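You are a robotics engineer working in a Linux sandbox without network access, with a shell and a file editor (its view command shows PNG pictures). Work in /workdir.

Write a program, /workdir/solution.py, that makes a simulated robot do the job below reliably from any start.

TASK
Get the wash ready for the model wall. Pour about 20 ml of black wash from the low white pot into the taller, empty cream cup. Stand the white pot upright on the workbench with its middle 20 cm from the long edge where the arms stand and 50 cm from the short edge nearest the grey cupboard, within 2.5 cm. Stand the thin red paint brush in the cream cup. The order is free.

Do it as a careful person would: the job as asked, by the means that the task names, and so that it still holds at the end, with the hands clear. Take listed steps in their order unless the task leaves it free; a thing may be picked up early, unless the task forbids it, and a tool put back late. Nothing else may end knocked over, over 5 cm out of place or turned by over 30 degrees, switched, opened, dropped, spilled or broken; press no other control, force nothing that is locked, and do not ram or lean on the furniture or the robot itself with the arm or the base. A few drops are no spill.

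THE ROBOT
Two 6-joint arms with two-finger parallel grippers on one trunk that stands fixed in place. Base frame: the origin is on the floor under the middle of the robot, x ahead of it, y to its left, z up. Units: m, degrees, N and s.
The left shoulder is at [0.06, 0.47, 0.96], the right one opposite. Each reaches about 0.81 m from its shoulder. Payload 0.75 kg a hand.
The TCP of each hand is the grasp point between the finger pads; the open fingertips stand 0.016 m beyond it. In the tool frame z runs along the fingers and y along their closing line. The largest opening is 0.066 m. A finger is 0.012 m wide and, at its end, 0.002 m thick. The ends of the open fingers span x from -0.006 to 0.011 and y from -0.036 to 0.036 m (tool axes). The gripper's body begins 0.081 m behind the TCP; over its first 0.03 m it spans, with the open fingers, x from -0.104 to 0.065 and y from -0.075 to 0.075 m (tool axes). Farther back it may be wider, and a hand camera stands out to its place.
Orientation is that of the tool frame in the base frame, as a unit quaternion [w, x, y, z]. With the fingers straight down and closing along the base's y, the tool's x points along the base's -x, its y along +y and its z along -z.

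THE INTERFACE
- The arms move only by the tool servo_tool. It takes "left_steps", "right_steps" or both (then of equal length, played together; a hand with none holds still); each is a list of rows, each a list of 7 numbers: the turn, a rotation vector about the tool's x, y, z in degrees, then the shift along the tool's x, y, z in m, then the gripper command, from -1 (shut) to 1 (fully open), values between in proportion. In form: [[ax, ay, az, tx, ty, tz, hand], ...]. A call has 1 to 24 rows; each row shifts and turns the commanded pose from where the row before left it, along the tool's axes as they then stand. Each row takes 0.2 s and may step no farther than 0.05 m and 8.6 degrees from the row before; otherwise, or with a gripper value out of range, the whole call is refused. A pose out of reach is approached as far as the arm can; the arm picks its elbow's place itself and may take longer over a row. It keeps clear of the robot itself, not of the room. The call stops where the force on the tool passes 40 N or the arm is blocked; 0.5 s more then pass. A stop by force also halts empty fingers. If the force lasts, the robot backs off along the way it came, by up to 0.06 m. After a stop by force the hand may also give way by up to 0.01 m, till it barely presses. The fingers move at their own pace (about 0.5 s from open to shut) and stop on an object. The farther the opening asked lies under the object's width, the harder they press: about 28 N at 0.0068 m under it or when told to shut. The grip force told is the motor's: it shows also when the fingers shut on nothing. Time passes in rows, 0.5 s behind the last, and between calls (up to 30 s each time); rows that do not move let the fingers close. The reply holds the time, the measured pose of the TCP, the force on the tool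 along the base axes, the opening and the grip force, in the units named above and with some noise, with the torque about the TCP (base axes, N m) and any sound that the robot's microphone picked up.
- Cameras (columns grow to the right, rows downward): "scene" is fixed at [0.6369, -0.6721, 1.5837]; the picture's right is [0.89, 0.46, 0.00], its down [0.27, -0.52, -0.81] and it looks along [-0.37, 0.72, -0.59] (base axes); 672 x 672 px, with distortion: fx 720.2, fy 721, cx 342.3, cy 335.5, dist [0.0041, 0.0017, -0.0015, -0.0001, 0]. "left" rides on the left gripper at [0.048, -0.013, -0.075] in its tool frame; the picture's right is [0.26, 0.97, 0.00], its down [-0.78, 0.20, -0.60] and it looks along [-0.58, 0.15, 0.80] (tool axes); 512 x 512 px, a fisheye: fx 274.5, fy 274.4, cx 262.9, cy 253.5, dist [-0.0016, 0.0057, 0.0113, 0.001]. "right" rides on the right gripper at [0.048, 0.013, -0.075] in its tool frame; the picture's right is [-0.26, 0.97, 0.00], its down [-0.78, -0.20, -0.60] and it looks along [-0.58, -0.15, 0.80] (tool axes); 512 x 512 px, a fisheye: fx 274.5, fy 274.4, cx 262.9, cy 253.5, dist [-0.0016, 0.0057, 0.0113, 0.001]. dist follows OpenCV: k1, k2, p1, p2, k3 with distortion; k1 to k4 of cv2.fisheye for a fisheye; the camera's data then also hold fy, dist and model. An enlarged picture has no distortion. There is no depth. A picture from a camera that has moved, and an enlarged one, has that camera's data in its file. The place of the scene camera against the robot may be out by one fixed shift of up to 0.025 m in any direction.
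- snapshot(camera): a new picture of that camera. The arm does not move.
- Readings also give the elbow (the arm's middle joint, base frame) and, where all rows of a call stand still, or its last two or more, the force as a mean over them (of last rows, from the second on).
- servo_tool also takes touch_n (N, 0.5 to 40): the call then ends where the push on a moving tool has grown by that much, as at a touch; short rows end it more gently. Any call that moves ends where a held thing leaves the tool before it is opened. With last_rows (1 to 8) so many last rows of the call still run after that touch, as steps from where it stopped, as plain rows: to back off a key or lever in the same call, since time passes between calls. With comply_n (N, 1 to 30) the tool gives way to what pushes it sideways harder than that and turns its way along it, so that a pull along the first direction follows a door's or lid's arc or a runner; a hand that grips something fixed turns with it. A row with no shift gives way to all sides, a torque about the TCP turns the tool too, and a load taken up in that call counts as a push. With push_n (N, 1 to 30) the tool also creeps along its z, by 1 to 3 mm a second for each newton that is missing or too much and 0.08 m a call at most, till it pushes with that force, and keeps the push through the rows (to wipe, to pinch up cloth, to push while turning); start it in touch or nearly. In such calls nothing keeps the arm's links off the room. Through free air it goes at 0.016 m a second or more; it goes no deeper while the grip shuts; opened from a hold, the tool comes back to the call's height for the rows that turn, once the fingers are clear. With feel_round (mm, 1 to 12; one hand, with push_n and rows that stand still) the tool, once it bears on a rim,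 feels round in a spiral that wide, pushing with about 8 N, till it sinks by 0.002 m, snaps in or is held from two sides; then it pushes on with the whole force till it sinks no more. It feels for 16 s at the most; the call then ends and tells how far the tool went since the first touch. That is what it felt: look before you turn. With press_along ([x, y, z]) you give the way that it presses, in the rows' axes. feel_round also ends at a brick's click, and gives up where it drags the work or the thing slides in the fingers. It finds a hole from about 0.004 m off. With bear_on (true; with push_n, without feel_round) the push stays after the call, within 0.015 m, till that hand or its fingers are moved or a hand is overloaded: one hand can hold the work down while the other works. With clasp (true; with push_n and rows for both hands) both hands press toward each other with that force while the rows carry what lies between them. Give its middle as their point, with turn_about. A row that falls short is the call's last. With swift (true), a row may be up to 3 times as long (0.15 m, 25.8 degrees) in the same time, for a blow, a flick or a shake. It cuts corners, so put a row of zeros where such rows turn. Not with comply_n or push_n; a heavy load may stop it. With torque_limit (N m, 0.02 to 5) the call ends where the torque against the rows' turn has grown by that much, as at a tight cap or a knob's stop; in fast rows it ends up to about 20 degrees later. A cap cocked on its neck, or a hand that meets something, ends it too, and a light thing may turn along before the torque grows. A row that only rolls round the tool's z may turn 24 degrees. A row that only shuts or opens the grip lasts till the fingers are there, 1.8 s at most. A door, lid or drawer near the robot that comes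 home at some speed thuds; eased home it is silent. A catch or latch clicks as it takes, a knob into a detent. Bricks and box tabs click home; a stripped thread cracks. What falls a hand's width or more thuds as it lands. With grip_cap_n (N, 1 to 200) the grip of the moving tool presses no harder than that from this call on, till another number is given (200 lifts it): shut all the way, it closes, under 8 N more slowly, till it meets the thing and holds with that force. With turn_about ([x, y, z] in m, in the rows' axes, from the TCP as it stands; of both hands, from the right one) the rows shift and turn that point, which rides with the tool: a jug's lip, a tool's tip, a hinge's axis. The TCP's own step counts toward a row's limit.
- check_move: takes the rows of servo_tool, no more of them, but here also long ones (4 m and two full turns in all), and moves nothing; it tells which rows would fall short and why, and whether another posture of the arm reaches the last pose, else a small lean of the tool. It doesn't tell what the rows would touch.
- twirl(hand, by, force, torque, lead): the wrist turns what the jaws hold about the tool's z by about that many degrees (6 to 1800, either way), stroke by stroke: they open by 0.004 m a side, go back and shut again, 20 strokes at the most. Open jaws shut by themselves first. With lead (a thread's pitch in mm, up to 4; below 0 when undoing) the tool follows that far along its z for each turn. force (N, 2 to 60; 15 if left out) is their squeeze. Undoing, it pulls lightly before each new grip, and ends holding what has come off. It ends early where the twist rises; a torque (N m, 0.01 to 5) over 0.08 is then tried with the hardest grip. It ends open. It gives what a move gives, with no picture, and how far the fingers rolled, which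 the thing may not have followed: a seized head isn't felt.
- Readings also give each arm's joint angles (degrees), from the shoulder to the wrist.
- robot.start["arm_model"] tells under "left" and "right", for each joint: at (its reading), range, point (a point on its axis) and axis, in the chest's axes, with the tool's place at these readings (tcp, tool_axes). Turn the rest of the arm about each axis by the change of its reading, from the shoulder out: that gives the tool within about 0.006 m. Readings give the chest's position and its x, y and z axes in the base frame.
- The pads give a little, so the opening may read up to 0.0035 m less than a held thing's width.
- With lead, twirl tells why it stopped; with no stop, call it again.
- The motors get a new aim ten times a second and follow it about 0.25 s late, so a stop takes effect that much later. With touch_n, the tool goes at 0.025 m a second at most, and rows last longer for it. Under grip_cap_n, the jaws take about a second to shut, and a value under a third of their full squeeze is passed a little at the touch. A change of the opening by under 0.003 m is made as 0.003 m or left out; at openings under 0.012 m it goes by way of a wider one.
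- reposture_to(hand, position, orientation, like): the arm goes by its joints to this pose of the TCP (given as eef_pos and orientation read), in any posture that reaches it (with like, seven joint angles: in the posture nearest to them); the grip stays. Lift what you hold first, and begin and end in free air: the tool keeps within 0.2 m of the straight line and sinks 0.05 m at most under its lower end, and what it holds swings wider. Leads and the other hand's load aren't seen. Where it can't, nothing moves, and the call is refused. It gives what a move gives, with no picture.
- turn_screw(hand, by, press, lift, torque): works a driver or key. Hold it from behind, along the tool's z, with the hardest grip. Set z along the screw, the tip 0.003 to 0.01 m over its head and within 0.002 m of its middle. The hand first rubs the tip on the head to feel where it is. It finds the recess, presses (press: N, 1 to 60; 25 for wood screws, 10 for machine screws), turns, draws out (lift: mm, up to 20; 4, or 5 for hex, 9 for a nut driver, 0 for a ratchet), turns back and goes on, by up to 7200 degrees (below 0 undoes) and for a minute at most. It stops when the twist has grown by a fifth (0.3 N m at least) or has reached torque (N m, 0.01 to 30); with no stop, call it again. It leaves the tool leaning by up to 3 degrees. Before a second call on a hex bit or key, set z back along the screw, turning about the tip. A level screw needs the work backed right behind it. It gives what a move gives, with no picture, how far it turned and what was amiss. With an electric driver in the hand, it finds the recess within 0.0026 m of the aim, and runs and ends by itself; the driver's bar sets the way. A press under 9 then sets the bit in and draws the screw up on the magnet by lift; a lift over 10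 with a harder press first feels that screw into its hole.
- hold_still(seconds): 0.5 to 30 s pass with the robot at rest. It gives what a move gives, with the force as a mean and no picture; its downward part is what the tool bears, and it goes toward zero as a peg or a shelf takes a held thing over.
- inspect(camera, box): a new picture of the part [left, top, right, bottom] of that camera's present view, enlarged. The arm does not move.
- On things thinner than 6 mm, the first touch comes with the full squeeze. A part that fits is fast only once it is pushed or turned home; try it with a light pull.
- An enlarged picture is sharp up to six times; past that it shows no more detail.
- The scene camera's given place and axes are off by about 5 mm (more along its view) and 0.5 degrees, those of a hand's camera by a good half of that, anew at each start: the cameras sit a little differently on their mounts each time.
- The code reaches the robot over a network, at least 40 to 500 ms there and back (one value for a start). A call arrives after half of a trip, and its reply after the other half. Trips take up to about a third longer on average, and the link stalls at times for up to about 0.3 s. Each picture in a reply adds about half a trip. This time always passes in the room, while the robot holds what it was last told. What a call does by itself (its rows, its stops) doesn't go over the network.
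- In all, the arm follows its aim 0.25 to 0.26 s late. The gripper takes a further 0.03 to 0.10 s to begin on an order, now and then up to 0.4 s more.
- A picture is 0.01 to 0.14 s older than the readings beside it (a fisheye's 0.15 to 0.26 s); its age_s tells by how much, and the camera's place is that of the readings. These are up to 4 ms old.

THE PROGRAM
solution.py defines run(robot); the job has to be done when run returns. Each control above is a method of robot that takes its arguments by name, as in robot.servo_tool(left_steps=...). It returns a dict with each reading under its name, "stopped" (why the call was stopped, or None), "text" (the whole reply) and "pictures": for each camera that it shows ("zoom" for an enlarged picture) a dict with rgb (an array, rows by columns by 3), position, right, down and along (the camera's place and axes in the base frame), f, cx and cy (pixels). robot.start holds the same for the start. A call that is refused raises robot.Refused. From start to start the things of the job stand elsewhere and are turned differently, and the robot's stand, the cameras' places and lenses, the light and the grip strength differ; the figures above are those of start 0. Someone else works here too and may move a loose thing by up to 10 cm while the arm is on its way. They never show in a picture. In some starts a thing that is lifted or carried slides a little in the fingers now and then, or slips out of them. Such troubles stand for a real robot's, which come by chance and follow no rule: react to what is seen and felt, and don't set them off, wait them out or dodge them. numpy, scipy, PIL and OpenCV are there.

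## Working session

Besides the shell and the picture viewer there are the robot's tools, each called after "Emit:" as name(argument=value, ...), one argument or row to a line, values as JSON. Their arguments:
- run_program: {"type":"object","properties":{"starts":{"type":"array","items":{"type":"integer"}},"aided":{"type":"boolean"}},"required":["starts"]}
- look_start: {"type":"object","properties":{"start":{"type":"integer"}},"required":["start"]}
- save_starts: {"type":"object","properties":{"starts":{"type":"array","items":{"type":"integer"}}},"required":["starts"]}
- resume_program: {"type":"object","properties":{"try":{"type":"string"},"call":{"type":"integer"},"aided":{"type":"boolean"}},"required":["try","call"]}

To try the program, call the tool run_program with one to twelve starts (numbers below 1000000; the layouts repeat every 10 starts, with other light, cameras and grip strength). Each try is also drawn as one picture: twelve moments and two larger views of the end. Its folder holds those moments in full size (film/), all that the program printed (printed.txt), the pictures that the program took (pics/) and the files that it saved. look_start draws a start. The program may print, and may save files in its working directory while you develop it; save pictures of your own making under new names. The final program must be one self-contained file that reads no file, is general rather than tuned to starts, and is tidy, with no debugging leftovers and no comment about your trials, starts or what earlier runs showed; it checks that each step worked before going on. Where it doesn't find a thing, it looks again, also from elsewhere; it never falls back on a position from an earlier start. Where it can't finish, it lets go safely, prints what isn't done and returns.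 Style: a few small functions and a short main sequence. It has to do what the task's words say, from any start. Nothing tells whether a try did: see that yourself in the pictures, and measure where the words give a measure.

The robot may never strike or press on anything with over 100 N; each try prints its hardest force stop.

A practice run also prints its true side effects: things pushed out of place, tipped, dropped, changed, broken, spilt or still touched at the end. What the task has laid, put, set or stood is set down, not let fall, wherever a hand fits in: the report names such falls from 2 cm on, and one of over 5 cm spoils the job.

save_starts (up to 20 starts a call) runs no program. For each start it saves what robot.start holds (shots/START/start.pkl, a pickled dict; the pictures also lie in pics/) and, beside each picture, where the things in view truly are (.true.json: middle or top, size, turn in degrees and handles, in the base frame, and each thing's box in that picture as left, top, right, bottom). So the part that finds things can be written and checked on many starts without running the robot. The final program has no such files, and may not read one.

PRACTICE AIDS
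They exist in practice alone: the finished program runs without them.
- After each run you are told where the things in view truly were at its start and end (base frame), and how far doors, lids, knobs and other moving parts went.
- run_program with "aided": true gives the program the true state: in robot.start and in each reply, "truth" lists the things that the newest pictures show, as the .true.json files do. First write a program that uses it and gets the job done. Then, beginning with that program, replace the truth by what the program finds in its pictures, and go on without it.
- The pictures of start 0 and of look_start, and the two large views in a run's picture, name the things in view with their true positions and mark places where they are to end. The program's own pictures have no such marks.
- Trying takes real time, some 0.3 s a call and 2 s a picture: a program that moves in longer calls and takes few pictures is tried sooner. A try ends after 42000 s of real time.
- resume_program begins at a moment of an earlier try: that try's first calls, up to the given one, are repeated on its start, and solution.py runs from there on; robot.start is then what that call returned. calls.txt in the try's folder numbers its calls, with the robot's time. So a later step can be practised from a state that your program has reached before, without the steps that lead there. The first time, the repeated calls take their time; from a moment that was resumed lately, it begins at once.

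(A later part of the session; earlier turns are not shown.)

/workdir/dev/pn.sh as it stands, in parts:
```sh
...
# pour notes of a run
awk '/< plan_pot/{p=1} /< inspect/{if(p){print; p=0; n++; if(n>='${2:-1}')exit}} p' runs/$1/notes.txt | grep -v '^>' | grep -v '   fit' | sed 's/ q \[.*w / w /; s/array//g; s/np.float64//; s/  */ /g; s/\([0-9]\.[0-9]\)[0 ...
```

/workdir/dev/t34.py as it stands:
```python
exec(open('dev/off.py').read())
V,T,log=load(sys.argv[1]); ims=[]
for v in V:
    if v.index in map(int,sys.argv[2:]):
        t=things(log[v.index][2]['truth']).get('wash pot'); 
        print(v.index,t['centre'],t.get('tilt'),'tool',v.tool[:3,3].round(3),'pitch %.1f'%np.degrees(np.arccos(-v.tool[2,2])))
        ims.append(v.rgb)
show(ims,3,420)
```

Emit:
run_program(
  starts=[70,71,72,73,74,75,76,77,78,79],
  aided=true,
)

```text
start 70: the program ran to its end; ended at 367 s after 200 calls; force stops 0; side effects: none; picture: runs/025_start70/film.png
truly, at the start (base frame, m): wash pot middle [0.532, 0.222, 0.883], turned 133.0 degrees; mixing cup middle [0.386, 0.222, 0.89], turned -102.0 degrees; workbench top [0.75, -0.09, 0.86], turned 90.0 degrees; red paint brush middle [0.359, -0.132, 0.867], turned 91.0 degrees; lid middle [0.4, 0.35, 0.953], turned 65.0 degrees; lid middle [0.408, 0.408, 0.953], turned 77.0 degrees; lid middle [0.4, 0.466, 0.953], turned 89.0 degrees; lid middle [0.408, 0.524, 0.953], turned 101.0 degrees; black paint bottle middle [0.4, 0.35, 0.909], turned 65.0 degrees; white paint bottle middle [0.408, 0.408, 0.909], turned 77.0 degrees; grey paint bottle middle [0.4, 0.466, 0.909], turned 89.0 degrees; lid middle [0.4, 0.582, 0.953], turned 113.0 degrees; umber paint bottle middle [0.408, 0.524, 0.909], turned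 101.0 degrees; small model wall middle [0.52, 0.38, 0.889], turned -84.0 degrees; ochre paint bottle middle [0.4, 0.582, 0.909], turned 113.0 degrees; dryer speed switch middle [0.487, -0.376, 0.91], slid to 0.0 (shut 0.0, open 0.02)
truly, at the end (base frame, m): wash pot middle [0.551, 0.25, 0.883], turned 127.0 degrees; mixing cup middle [0.386, 0.222, 0.89], turned -102.0 degrees; workbench top [0.75, -0.09, 0.86], turned 90.0 degrees; red paint brush middle [0.419, 0.212, 0.931], turned 165.0 degrees; lid middle [0.408, 0.408, 0.953], turned 77.0 degrees; lid middle [0.4, 0.35, 0.953], turned 65.0 degrees; lid middle [0.4, 0.466, 0.953], turned 89.0 degrees; lid middle [0.408, 0.524, 0.953], turned 101.0 degrees; white paint bottle middle [0.408, 0.408, 0.909], turned 77.0 degrees; black paint bottle middle [0.4, 0.35, 0.909], turned 65.0 degrees; grey paint bottle middle [0.4, 0.466, 0.909], turned 89.0 degrees; lid middle [0.4, 0.582, 0.953], turned 113.0 degrees; umber paint bottle middle [0.408, 0.524, 0.909], turned 101.0 degrees; dryer speed switch middle [0.487, -0.376, 0.91], slid to 0.0 (shut 0.0, open 0.02); ochre paint bottle middle [0.4, 0.582, 0.909], turned 113.0 degrees; dryer heat switch middle [0.481, -0.324, 0.902], slid to 0.01 (shut 0.0, open 0.02)
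truly, parts that move: dryer speed switch slides from 0 (shut) to 20 (open) mm: 0 at the start, 0 to 0 on the way, 0 at the end; dryer heat switch slides from 0 (shut) to 20 (open) mm: 10 at the start, 10 to 10 on the way, 10 at the end; water spray bottle trigger turns from 0 (shut) to 20 (open) degrees: -0 at the start, -0 to -0 on the way, -0 at the end
cup 0.0; pot 43.0; cup 20.9; pot 23.7; pot 24.0; stand_brush: the brush is not where it was
cup 19.3;

start 71: the program ran to its end; ended at 335 s after 185 calls; force stops 0; side effects: none; picture: runs/025_start71/film.png
truly, at the start (base frame, m): wash pot middle [0.632, 0.251, 0.883], turned -136.0 degrees; mixing cup middle [0.411, 0.202, 0.89], turned 54.0 degrees; workbench top [0.75, -0.09, 0.86], turned 90.0 degrees; red paint brush middle [0.359, -0.132, 0.867], turned 91.0 degrees; lid middle [0.4, 0.35, 0.953], turned 65.0 degrees; lid middle [0.408, 0.408, 0.953], turned 77.0 degrees; black paint bottle middle [0.4, 0.35, 0.909], turned 65.0 degrees; dryer speed switch middle [0.487, -0.376, 0.91], slid to 0.0 (shut 0.0, open 0.02); lid middle [0.4, 0.466, 0.953], turned 89.0 degrees; white paint bottle middle [0.408, 0.408, 0.909], turned 77.0 degrees; dryer heat switch middle [0.481, -0.324, 0.902], slid to 0.01 (shut 0.0, open 0.02); hair dryer middle [0.537, -0.369, 0.9], turned 6.0 degrees; long palette middle [0.443, 0.084, 0.864], turned 90.0 degrees; grey paint bottle middle [0.4, 0.466, 0.909], turned 89.0 degrees; lid middle [0.408, 0.524, 0.953], turned 101.0 degrees; small model wall middle [0.52, 0.38, 0.889], turned -84.0 degrees
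truly, at the end (base frame, m): wash pot middle [0.55, 0.249, 0.883], turned -142.0 degrees; mixing cup middle [0.411, 0.202, 0.89], turned 54.0 degrees; workbench top [0.75, -0.09, 0.86], turned 90.0 degrees; red paint brush middle [0.435, 0.177, 0.931], turned 143.0 degrees; lid middle [0.408, 0.408, 0.953], turned 77.0 degrees; lid middle [0.4, 0.35, 0.953], turned 65.0 degrees; lid middle [0.4, 0.466, 0.953], turned 89.0 degrees; lid middle [0.408, 0.524, 0.953], turned 101.0 degrees; white paint bottle middle [0.408, 0.408, 0.909], turned 77.0 degrees; black paint bottle middle [0.4, 0.35, 0.909], turned 65.0 degrees; grey paint bottle middle [0.4, 0.466, 0.909], turned 89.0 degrees; lid middle [0.4, 0.582, 0.953], turned 113.0 degrees; umber paint bottle middle [0.408, 0.524, 0.909], turned 101.0 degrees; dryer speed switch middle [0.487, -0.376, 0.91], slid to 0.0 (shut 0.0, open 0.02); dryer heat switch middle [0.481, -0.324, 0.902], slid to 0.01 (shut 0.0, open 0.02); ochre paint bottle middle [0.4, 0.582, 0.909], turned 113.0 degrees
truly, parts that move: dryer speed switch slides from 0 (shut) to 20 (open) mm: 0 at the start, 0 to 0 on the way, 0 at the end; dryer heat switch slides from 0 (shut) to 20 (open) mm: 10 at the start, 10 to 10 on the way, 10 at the end; water spray bottle trigger turns from 0 (shut) to 20 (open) degrees: -0 at the start, -0 to -0 on the way, -0 at the end
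cup 0.0; pot 41.3; FAULT potslide; cup 19.2; pot 22.9; pot 22.9; cup 18.5;

start 72: the program ran to its end; ended at 327 s after 176 calls; force stops 0; side effects: none; picture: runs/025_start72/film.png
truly, at the start (base frame, m): wash pot middle [0.645, 0.276, 0.883], turned 95.0 degrees; mixing cup middle [0.448, 0.172, 0.89], turned -75.0 degrees; workbench top [0.75, -0.09, 0.86], turned 90.0 degrees; red paint brush middle [0.359, -0.132, 0.867], turned 91.0 degrees; lid middle [0.4, 0.35, 0.953], turned 65.0 degrees; lid middle [0.408, 0.408, 0.953], turned 77.0 degrees; black paint bottle middle [0.4, 0.35, 0.909], turned 65.0 degrees; lid middle [0.4, 0.466, 0.953], turned 89.0 degrees; white paint bottle middle [0.408, 0.408, 0.909], turned 77.0 degrees; grey paint bottle middle [0.4, 0.466, 0.909], turned 89.0 degrees; lid middle [0.408, 0.524, 0.953], turned 101.0 degrees; dryer speed switch middle [0.487, -0.376, 0.91], slid to 0.0 (shut 0.0, open 0.02); small model wall middle [0.52, 0.38, 0.889], turned -84.0 degrees; dryer heat switch middle [0.481, -0.324, 0.902], slid to 0.01 (shut 0.0, open 0.02); hair dryer middle [0.537, -0.369, 0.9], turned 6.0 degrees; umber paint bottle middle [0.408, 0.524, 0.909], turned 101.0 degrees
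truly, at the end (base frame, m): wash pot middle [0.551, 0.245, 0.883], turned 79.0 degrees; mixing cup middle [0.448, 0.172, 0.89], turned -76.0 degrees; workbench top [0.75, -0.09, 0.86], turned 90.0 degrees; red paint brush middle [0.438, 0.205, 0.931], turned -68.0 degrees; lid middle [0.408, 0.408, 0.953], turned 77.0 degrees; lid middle [0.4, 0.35, 0.953], turned 65.0 degrees; lid middle [0.4, 0.466, 0.953], turned 89.0 degrees; lid middle [0.408, 0.524, 0.953], turned 101.0 degrees; white paint bottle middle [0.408, 0.408, 0.909], turned 77.0 degrees; black paint bottle middle [0.4, 0.35, 0.909], turned 65.0 degrees; grey paint bottle middle [0.4, 0.466, 0.909], turned 89.0 degrees; lid middle [0.4, 0.582, 0.953], turned 113.0 degrees; umber paint bottle middle [0.408, 0.524, 0.909], turned 101.0 degrees; dryer speed switch middle [0.487, -0.376, 0.91], slid to 0.0 (shut 0.0, open 0.02); ochre paint bottle middle [0.4, 0.582, 0.909], turned 113.0 degrees; dryer heat switch middle [0.481, -0.324, 0.902], slid to 0.01 (shut 0.0, open 0.02)
truly, parts that move: dryer speed switch slides from 0 (shut) to 20 (open) mm: 0 at the start, 0 to 0 on the way, 0 at the end; dryer heat switch slides from 0 (shut) to 20 (open) mm: 10 at the start, 10 to 10 on the way, 10 at the end; water spray bottle trigger turns from 0 (shut) to 20 (open) degrees: -0 at the start, -0 to -0 on the way, -0 at the end
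cup 0.0; pot 39.9; cup 17.4; pot 19.9; pot 19.8; cup 20.7;

start 73: the program ran to its end; ended at 483 s after 239 calls; force stops 0; side effects: none; picture: runs/025_start73/film.png
truly, at the start (base frame, m): wash pot middle [0.693, 0.221, 0.883], turned -21.0 degrees; mixing cup middle [0.342, 0.175, 0.89], turned -173.0 degrees; workbench top [0.7, -0.14, 0.86], turned 90.0 degrees; red paint brush middle [0.309, -0.182, 0.867], turned 91.0 degrees; lid middle [0.35, 0.3, 0.953], turned 65.0 degrees; lid middle [0.358, 0.358, 0.953], turned 77.0 degrees; model wall middle [0.406, -0.1, 0.895], turned 137.0 degrees; black paint bottle middle [0.35, 0.3, 0.909], turned 65.0 degrees; long palette middle [0.393, 0.034, 0.864], turned 90.0 degrees; lid middle [0.35, 0.416, 0.953], turned 89.0 degrees; white paint bottle middle [0.358, 0.358, 0.909], turned 77.0 degrees; square palette middle [0.448, -0.038, 0.864], turned 90.0 degrees; cracked wall end middle [0.453, -0.145, 0.88], turned 137.0 degrees; grey paint bottle middle [0.35, 0.416, 0.909], turned 89.0 degrees; rinse tin middle [0.528, 0.015, 0.901], turned 90.0 degrees; small model wall middle [0.47, 0.33, 0.889], turned -84.0 degrees
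truly, at the end (base frame, m): wash pot middle [0.501, 0.202, 0.883], turned -19.0 degrees; mixing cup middle [0.341, 0.176, 0.89], turned -173.0 degrees; workbench top [0.7, -0.14, 0.86], turned 90.0 degrees; red paint brush middle [0.318, 0.201, 0.93], turned -46.0 degrees; lid middle [0.35, 0.416, 0.953], turned 89.0 degrees; lid middle [0.358, 0.358, 0.953], turned 77.0 degrees; lid middle [0.358, 0.474, 0.953], turned 101.0 degrees; lid middle [0.35, 0.3, 0.953], turned 65.0 degrees; lid middle [0.35, 0.532, 0.953], turned 113.0 degrees; grey paint bottle middle [0.35, 0.416, 0.909], turned 89.0 degrees; white paint bottle middle [0.358, 0.358, 0.909], turned 77.0 degrees; umber paint bottle middle [0.358, 0.474, 0.909], turned 101.0 degrees; black paint bottle middle [0.35, 0.3, 0.909], turned 65.0 degrees; dryer speed switch middle [0.437, -0.426, 0.91], slid to 0.0 (shut 0.0, open 0.02); ochre paint bottle middle [0.35, 0.532, 0.909], turned 113.0 degrees; dryer heat switch middle [0.431, -0.374, 0.902], slid to 0.01 (shut 0.0, open 0.02)
truly, parts that move: dryer heat switch slides from 0 (shut) to 20 (open) mm: 10 at the start, 10 to 10 on the way, 10 at the end; dryer speed switch slides from 0 (shut) to 20 (open) mm: 0 at the start, 0 to 0 on the way, 0 at the end; water spray bottle trigger turns from 0 (shut) to 20 (open) degrees: -0 at the start, -0 to -0 on the way, -0 at the end
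cup 0.0; pot 42.0; FAULT potdrop; pour_wash: the pot is not seen sitting well in the fingers
cup 0.0; pot 41.8; cup 19.3; pot 22.0; pot 22.1; cup 17.3;

start 74: the program ran to its end; ended at 497 s after 283 calls; force stops 0; side effects: none; picture: runs/025_start74/film.png
truly, at the start (base frame, m): wash pot middle [0.655, 0.2, 0.883], turned -74.0 degrees; mixing cup middle [0.391, 0.174, 0.89], turned -106.0 degrees; workbench top [0.7, -0.14, 0.86], turned 90.0 degrees; red paint brush middle [0.309, -0.182, 0.867], turned 91.0 degrees; lid middle [0.35, 0.3, 0.953], turned 65.0 degrees; lid middle [0.358, 0.358, 0.953], turned 77.0 degrees; black paint bottle middle [0.35, 0.3, 0.909], turned 65.0 degrees; white paint bottle middle [0.358, 0.358, 0.909], turned 77.0 degrees; lid middle [0.35, 0.416, 0.953], turned 89.0 degrees; dryer speed switch middle [0.437, -0.426, 0.91], slid to 0.0 (shut 0.0, open 0.02); foam offcut middle [0.33, 0.082, 0.861], turned 140.0 degrees; dryer heat switch middle [0.431, -0.374, 0.902], slid to 0.01 (shut 0.0, open 0.02); hair dryer middle [0.487, -0.419, 0.9], turned 6.0 degrees; grey paint bottle middle [0.35, 0.416, 0.909], turned 89.0 degrees; long palette middle [0.393, 0.034, 0.864], turned 90.0 degrees; small model wall middle [0.47, 0.33, 0.889], turned -84.0 degrees
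truly, at the end (base frame, m): wash pot middle [0.5, 0.2, 0.883], turned -85.0 degrees; mixing cup middle [0.391, 0.174, 0.89], turned -106.0 degrees; workbench top [0.7, -0.14, 0.86], turned 90.0 degrees; red paint brush middle [0.376, 0.205, 0.931], turned -60.0 degrees; lid middle [0.35, 0.416, 0.953], turned 89.0 degrees; lid middle [0.358, 0.358, 0.953], turned 77.0 degrees; lid middle [0.358, 0.474, 0.953], turned 101.0 degrees; lid middle [0.35, 0.3, 0.953], turned 65.0 degrees; lid middle [0.35, 0.532, 0.953], turned 113.0 degrees; grey paint bottle middle [0.35, 0.416, 0.909], turned 89.0 degrees; white paint bottle middle [0.358, 0.358, 0.909], turned 77.0 degrees; umber paint bottle middle [0.358, 0.474, 0.909], turned 101.0 degrees; black paint bottle middle [0.35, 0.3, 0.909], turned 65.0 degrees; ochre paint bottle middle [0.35, 0.532, 0.909], turned 113.0 degrees; dryer speed switch middle [0.437, -0.426, 0.91], slid to 0.0 (shut 0.0, open 0.02); dryer heat switch middle [0.431, -0.374, 0.902], slid to 0.01 (shut 0.0, open 0.02)
truly, parts that move: dryer speed switch slides from 0 (shut) to 20 (open) mm: 0 at the start, 0 to 0 on the way, 0 at the end; dryer heat switch slides from 0 (shut) to 20 (open) mm: 10 at the start, 10 to 10 on the way, 10 at the end; water spray bottle trigger turns from 0 (shut) to 20 (open) degrees: -0 at the start, -0 to -0 on the way, -0 at the end
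cup 0.0; pot 44.0; FAULT potswing; pour_wash: the pot is not seen sitting well in the fingers
cup 0.0; pot 44.1; cup 19.5; pot 20.3; pot 22.4; pot 25.2; cup 18.1;

start 75: the program ran to its end; ended at 349 s after 181 calls; force stops 0; side effects: none; picture: runs/025_start75/film.png
truly, at the start (base frame, m): wash pot middle [0.493, 0.172, 0.883], turned 98.0 degrees; mixing cup middle [0.352, 0.097, 0.89], turned -19.0 degrees; workbench top [0.7, -0.19, 0.86], turned 90.0 degrees; red paint brush middle [0.309, -0.232, 0.867], turned 91.0 degrees; lid middle [0.35, 0.25, 0.953], turned 65.0 degrees; lid middle [0.358, 0.308, 0.953], turned 77.0 degrees; lid middle [0.35, 0.366, 0.953], turned 89.0 degrees; black paint bottle middle [0.35, 0.25, 0.909], turned 65.0 degrees; white paint bottle middle [0.358, 0.308, 0.909], turned 77.0 degrees; model wall middle [0.406, -0.15, 0.895], turned 137.0 degrees; long palette middle [0.393, -0.016, 0.864], turned 90.0 degrees; lid middle [0.358, 0.424, 0.953], turned 101.0 degrees; grey paint bottle middle [0.35, 0.366, 0.909], turned 89.0 degrees; square palette middle [0.448, -0.088, 0.864], turned 90.0 degrees; small model wall middle [0.47, 0.28, 0.889], turned -84.0 degrees; cracked wall end middle [0.453, -0.195, 0.88], turned 137.0 degrees
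truly, at the end (base frame, m): wash pot middle [0.501, 0.15, 0.883], turned 65.0 degrees; mixing cup middle [0.352, 0.097, 0.89], turned -19.0 degrees; workbench top [0.7, -0.19, 0.86], turned 90.0 degrees; red paint brush middle [0.338, 0.129, 0.931], turned -61.0 degrees; lid middle [0.35, 0.366, 0.953], turned 89.0 degrees; lid middle [0.358, 0.424, 0.953], turned 101.0 degrees; lid middle [0.358, 0.308, 0.953], turned 77.0 degrees; lid middle [0.35, 0.25, 0.953], turned 65.0 degrees; grey paint bottle middle [0.35, 0.366, 0.909], turned 89.0 degrees; umber paint bottle middle [0.358, 0.424, 0.909], turned 101.0 degrees; ochre paint bottle middle [0.35, 0.482, 0.909], turned 113.0 degrees; white paint bottle middle [0.358, 0.308, 0.909], turned 77.0 degrees; dryer heat switch middle [0.431, -0.424, 0.902], slid to 0.01 (shut 0.0, open 0.02); dryer speed switch middle [0.437, -0.476, 0.91], slid to 0.0 (shut 0.0, open 0.02); black paint bottle middle [0.35, 0.25, 0.909], turned 65.0 degrees; hair dryer middle [0.487, -0.469, 0.9], turned 6.0 degrees
truly, parts that move: dryer heat switch slides from 0 (shut) to 20 (open) mm: 10 at the start, 10 to 10 on the way, 10 at the end; dryer speed switch slides from 0 (shut) to 20 (open) mm: 0 at the start, 0 to 0 on the way, 0 at the end; water spray bottle trigger turns from 0 (shut) to 20 (open) degrees: -0 at the start, -0 to -0 on the way, -0 at the end
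cup 0.0; pot 41.7; cup 19.2; pot 21.9; pot 22.0; cup 19.2;

start 76: the program ran to its end; ended at 339 s after 171 calls; force stops 0; side effects: none; picture: runs/025_start76/film.png
truly, at the start (base frame, m): wash pot middle [0.682, 0.235, 0.883], turned 115.0 degrees; mixing cup middle [0.411, 0.177, 0.89], turned 26.0 degrees; workbench top [0.75, -0.14, 0.86], turned 90.0 degrees; red paint brush middle [0.359, -0.182, 0.867], turned 91.0 degrees; lid middle [0.4, 0.3, 0.953], turned 65.0 degrees; lid middle [0.408, 0.358, 0.953], turned 77.0 degrees; black paint bottle middle [0.4, 0.3, 0.909], turned 65.0 degrees; lid middle [0.4, 0.416, 0.953], turned 89.0 degrees; dryer speed switch middle [0.487, -0.426, 0.91], slid to 0.0 (shut 0.0, open 0.02); white paint bottle middle [0.408, 0.358, 0.909], turned 77.0 degrees; dryer heat switch middle [0.481, -0.374, 0.902], slid to 0.01 (shut 0.0, open 0.02); grey paint bottle middle [0.4, 0.416, 0.909], turned 89.0 degrees; hair dryer middle [0.537, -0.419, 0.9], turned 6.0 degrees; lid middle [0.408, 0.474, 0.953], turned 101.0 degrees; umber paint bottle middle [0.408, 0.474, 0.909], turned 101.0 degrees; small model wall middle [0.52, 0.33, 0.889], turned -84.0 degrees
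truly, at the end (base frame, m): wash pot middle [0.553, 0.196, 0.883], turned 117.0 degrees; mixing cup middle [0.411, 0.177, 0.89], turned 26.0 degrees; workbench top [0.75, -0.14, 0.86], turned 90.0 degrees; red paint brush middle [0.445, 0.181, 0.931], turned -174.0 degrees; lid middle [0.4, 0.416, 0.953], turned 89.0 degrees; lid middle [0.408, 0.358, 0.953], turned 77.0 degrees; lid middle [0.408, 0.474, 0.953], turned 101.0 degrees; lid middle [0.4, 0.3, 0.953], turned 65.0 degrees; lid middle [0.4, 0.532, 0.953], turned 113.0 degrees; grey paint bottle middle [0.4, 0.416, 0.909], turned 89.0 degrees; white paint bottle middle [0.408, 0.358, 0.909], turned 77.0 degrees; umber paint bottle middle [0.408, 0.474, 0.909], turned 101.0 degrees; black paint bottle middle [0.4, 0.3, 0.909], turned 65.0 degrees; ochre paint bottle middle [0.4, 0.532, 0.909], turned 113.0 degrees; dryer speed switch middle [0.487, -0.426, 0.91], slid to 0.0 (shut 0.0, open 0.02); dryer heat switch middle [0.481, -0.374, 0.902], slid to 0.01 (shut 0.0, open 0.02)
truly, parts that move: dryer speed switch slides from 0 (shut) to 20 (open) mm: 0 at the start, 0 to 0 on the way, 0 at the end; dryer heat switch slides from 0 (shut) to 20 (open) mm: 10 at the start, 10 to 10 on the way, 10 at the end; water spray bottle trigger turns from 0 (shut) to 20 (open) degrees: -0 at the start, -0 to -0 on the way, -0 at the end
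cup 0.0; pot 45.2; cup 16.7; pot 26.8; pot 26.7; cup 20.7;

start 77: the program ran to its end; ended at 477 s after 205 calls; force stops 0; side effects: something was spilt; picture: runs/025_start77/film.png
truly, at the start (base frame, m): wash pot middle [0.665, 0.197, 0.883], turned 14.0 degrees; mixing cup middle [0.384, 0.125, 0.89], turned 167.0 degrees; workbench top [0.7, -0.14, 0.86], turned 90.0 degrees; red paint brush middle [0.309, -0.182, 0.867], turned 91.0 degrees; lid middle [0.35, 0.3, 0.953], turned 65.0 degrees; lid middle [0.358, 0.358, 0.953], turned 77.0 degrees; black paint bottle middle [0.35, 0.3, 0.909], turned 65.0 degrees; model wall middle [0.406, -0.1, 0.895], turned 137.0 degrees; lid middle [0.35, 0.416, 0.953], turned 89.0 degrees; white paint bottle middle [0.358, 0.358, 0.909], turned 77.0 degrees; long palette middle [0.393, 0.034, 0.864], turned 90.0 degrees; square palette middle [0.448, -0.038, 0.864], turned 90.0 degrees; grey paint bottle middle [0.35, 0.416, 0.909], turned 89.0 degrees; cracked wall end middle [0.453, -0.145, 0.88], turned 137.0 degrees; lid middle [0.358, 0.474, 0.953], turned 101.0 degrees; small model wall middle [0.47, 0.33, 0.889], turned -84.0 degrees
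truly, at the end (base frame, m): wash pot middle [0.504, 0.195, 0.883], turned 4.0 degrees; mixing cup middle [0.383, 0.125, 0.89], turned 166.0 degrees; workbench top [0.7, -0.14, 0.86], turned 90.0 degrees; red paint brush middle [0.35, 0.134, 0.93], turned -15.0 degrees; lid middle [0.35, 0.416, 0.953], turned 89.0 degrees; lid middle [0.358, 0.358, 0.953], turned 77.0 degrees; lid middle [0.358, 0.474, 0.953], turned 101.0 degrees; lid middle [0.35, 0.3, 0.953], turned 65.0 degrees; lid middle [0.35, 0.532, 0.953], turned 113.0 degrees; grey paint bottle middle [0.35, 0.416, 0.909], turned 89.0 degrees; white paint bottle middle [0.358, 0.358, 0.909], turned 77.0 degrees; umber paint bottle middle [0.358, 0.474, 0.909], turned 101.0 degrees; black paint bottle middle [0.35, 0.3, 0.909], turned 65.0 degrees; ochre paint bottle middle [0.35, 0.532, 0.909], turned 113.0 degrees; dryer speed switch middle [0.437, -0.426, 0.91], slid to 0.0 (shut 0.0, open 0.02); dryer heat switch middle [0.431, -0.374, 0.902], slid to 0.01 (shut 0.0, open 0.02)
truly, parts that move: dryer heat switch slides from 0 (shut) to 20 (open) mm: 10 at the start, 10 to 10 on the way, 10 at the end; dryer speed switch slides from 0 (shut) to 20 (open) mm: 0 at the start, 0 to 0 on the way, 0 at the end; water spray bottle trigger turns from 0 (shut) to 20 (open) degrees: -0 at the start, -0 to -0 on the way, -0 at the end
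cup 0.0; pot 35.8; FAULT potslide; pour_wash: the pot did not meet the bench
pour_wash: the pot did not meet the bench
cup 20.5; pot 13.4; pot 13.5; cup 19.6;

start 78: the program ran to its end; ended at 340 s after 175 calls; force stops 0; side effects: none; picture: runs/025_start78/film.png
truly, at the start (base frame, m): wash pot middle [0.622, 0.187, 0.883], turned -21.0 degrees; mixing cup middle [0.412, 0.217, 0.89], turned 106.0 degrees; red paint brush middle [0.359, -0.182, 0.867], turned 91.0 degrees; lid middle [0.4, 0.3, 0.953], turned 65.0 degrees; lid middle [0.408, 0.358, 0.953], turned 77.0 degrees; black paint bottle middle [0.4, 0.3, 0.909], turned 65.0 degrees; lid middle [0.4, 0.416, 0.953], turned 89.0 degrees; white paint bottle middle [0.408, 0.358, 0.909], turned 77.0 degrees; dryer speed switch middle [0.487, -0.426, 0.91], slid to 0.0 (shut 0.0, open 0.02); dryer heat switch middle [0.481, -0.374, 0.902], slid to 0.01 (shut 0.0, open 0.02); grey paint bottle middle [0.4, 0.416, 0.909], turned 89.0 degrees; lid middle [0.408, 0.474, 0.953], turned 101.0 degrees; hair dryer middle [0.537, -0.419, 0.9], turned 6.0 degrees; long palette middle [0.443, 0.034, 0.864], turned 90.0 degrees; small model wall middle [0.52, 0.33, 0.889], turned -84.0 degrees; umber paint bottle middle [0.408, 0.474, 0.909], turned 101.0 degrees
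truly, at the end (base frame, m): wash pot middle [0.553, 0.202, 0.883], turned -7.0 degrees; mixing cup middle [0.412, 0.217, 0.89], turned 106.0 degrees; workbench top [0.75, -0.14, 0.86], turned 90.0 degrees; red paint brush middle [0.445, 0.207, 0.931], turned 164.0 degrees; lid middle [0.4, 0.416, 0.953], turned 89.0 degrees; lid middle [0.408, 0.358, 0.953], turned 77.0 degrees; lid middle [0.408, 0.474, 0.953], turned 101.0 degrees; lid middle [0.4, 0.3, 0.953], turned 65.0 degrees; lid middle [0.4, 0.532, 0.953], turned 113.0 degrees; grey paint bottle middle [0.4, 0.416, 0.909], turned 89.0 degrees; white paint bottle middle [0.408, 0.358, 0.909], turned 77.0 degrees; umber paint bottle middle [0.408, 0.474, 0.909], turned 101.0 degrees; black paint bottle middle [0.4, 0.3, 0.909], turned 65.0 degrees; ochre paint bottle middle [0.4, 0.532, 0.909], turned 113.0 degrees; dryer speed switch middle [0.487, -0.426, 0.91], slid to 0.0 (shut 0.0, open 0.02); dryer heat switch middle [0.481, -0.374, 0.902], slid to 0.01 (shut 0.0, open 0.02)
truly, parts that move: dryer speed switch slides from 0 (shut) to 20 (open) mm: 0 at the start, 0 to 0 on the way, 0 at the end; dryer heat switch slides from 0 (shut) to 20 (open) mm: 10 at the start, 10 to 10 on the way, 10 at the end; water spray bottle trigger turns from 0 (shut) to 20 (open) degrees: -0 at the start, -0 to -0 on the way, -0 at the end
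cup 0.0; pot 40.0; cup 17.8; pot 21.1; pot 21.0; cup 17.8;

start 79: the program ran to its end; ended at 403 s after 220 calls; force stops 0; side effects: none; picture: runs/025_start79/film.png
truly, at the start (base frame, m): wash pot middle [0.633, 0.138, 0.883], turned -40.0 degrees; mixing cup middle [0.399, 0.13, 0.89], turned -34.0 degrees; workbench top [0.75, -0.19, 0.86], turned 90.0 degrees; red paint brush middle [0.359, -0.232, 0.867], turned 91.0 degrees; lid middle [0.4, 0.25, 0.953], turned 65.0 degrees; lid middle [0.408, 0.308, 0.953], turned 77.0 degrees; black paint bottle middle [0.4, 0.25, 0.909], turned 65.0 degrees; lid middle [0.4, 0.366, 0.953], turned 89.0 degrees; white paint bottle middle [0.408, 0.308, 0.909], turned 77.0 degrees; grey paint bottle middle [0.4, 0.366, 0.909], turned 89.0 degrees; model wall middle [0.456, -0.15, 0.895], turned 137.0 degrees; lid middle [0.408, 0.424, 0.953], turned 101.0 degrees; long palette middle [0.443, -0.016, 0.864], turned 90.0 degrees; small model wall middle [0.52, 0.28, 0.889], turned -84.0 degrees; umber paint bottle middle [0.408, 0.424, 0.909], turned 101.0 degrees; square palette middle [0.498, -0.088, 0.864], turned 90.0 degrees
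truly, at the end (base frame, m): wash pot middle [0.557, 0.149, 0.883], turned -21.0 degrees; mixing cup middle [0.399, 0.13, 0.89], turned -35.0 degrees; workbench top [0.75, -0.19, 0.86], turned 90.0 degrees; red paint brush middle [0.384, 0.161, 0.931], turned -59.0 degrees; lid middle [0.4, 0.366, 0.953], turned 89.0 degrees; lid middle [0.408, 0.424, 0.953], turned 101.0 degrees; lid middle [0.4, 0.482, 0.953], turned 113.0 degrees; lid middle [0.408, 0.308, 0.953], turned 77.0 degrees; lid middle [0.4, 0.25, 0.953], turned 65.0 degrees; grey paint bottle middle [0.4, 0.366, 0.909], turned 89.0 degrees; umber paint bottle middle [0.408, 0.424, 0.909], turned 101.0 degrees; ochre paint bottle middle [0.4, 0.482, 0.909], turned 113.0 degrees; white paint bottle middle [0.408, 0.308, 0.909], turned 77.0 degrees; black paint bottle middle [0.4, 0.25, 0.909], turned 65.0 degrees; dryer heat switch middle [0.481, -0.424, 0.902], slid to 0.01 (shut 0.0, open 0.02); dryer speed switch middle [0.487, -0.476, 0.91], slid to 0.0 (shut 0.0, open 0.02)
truly, parts that move: dryer heat switch slides from 0 (shut) to 20 (open) mm: 10 at the start, 10 to 10 on the way, 10 at the end; dryer speed switch slides from 0 (shut) to 20 (open) mm: 0 at the start, 0 to 0 on the way, 0 at the end; water spray bottle trigger turns from 0 (shut) to 20 (open) degrees: -0 at the start, -0 to -0 on the way, -0 at the end
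cup 0.0; pot 40.4; FAULT potlost; pour_wash: the pot is not in the fingers
cup 0.0; pot 40.4; cup 18.9; pot 16.1; pour_wash: the pot has lost 24 ml and the cup holds 19 ml
cup 18.3; pot 20.4; pot 20.4; cup 20.8;
```

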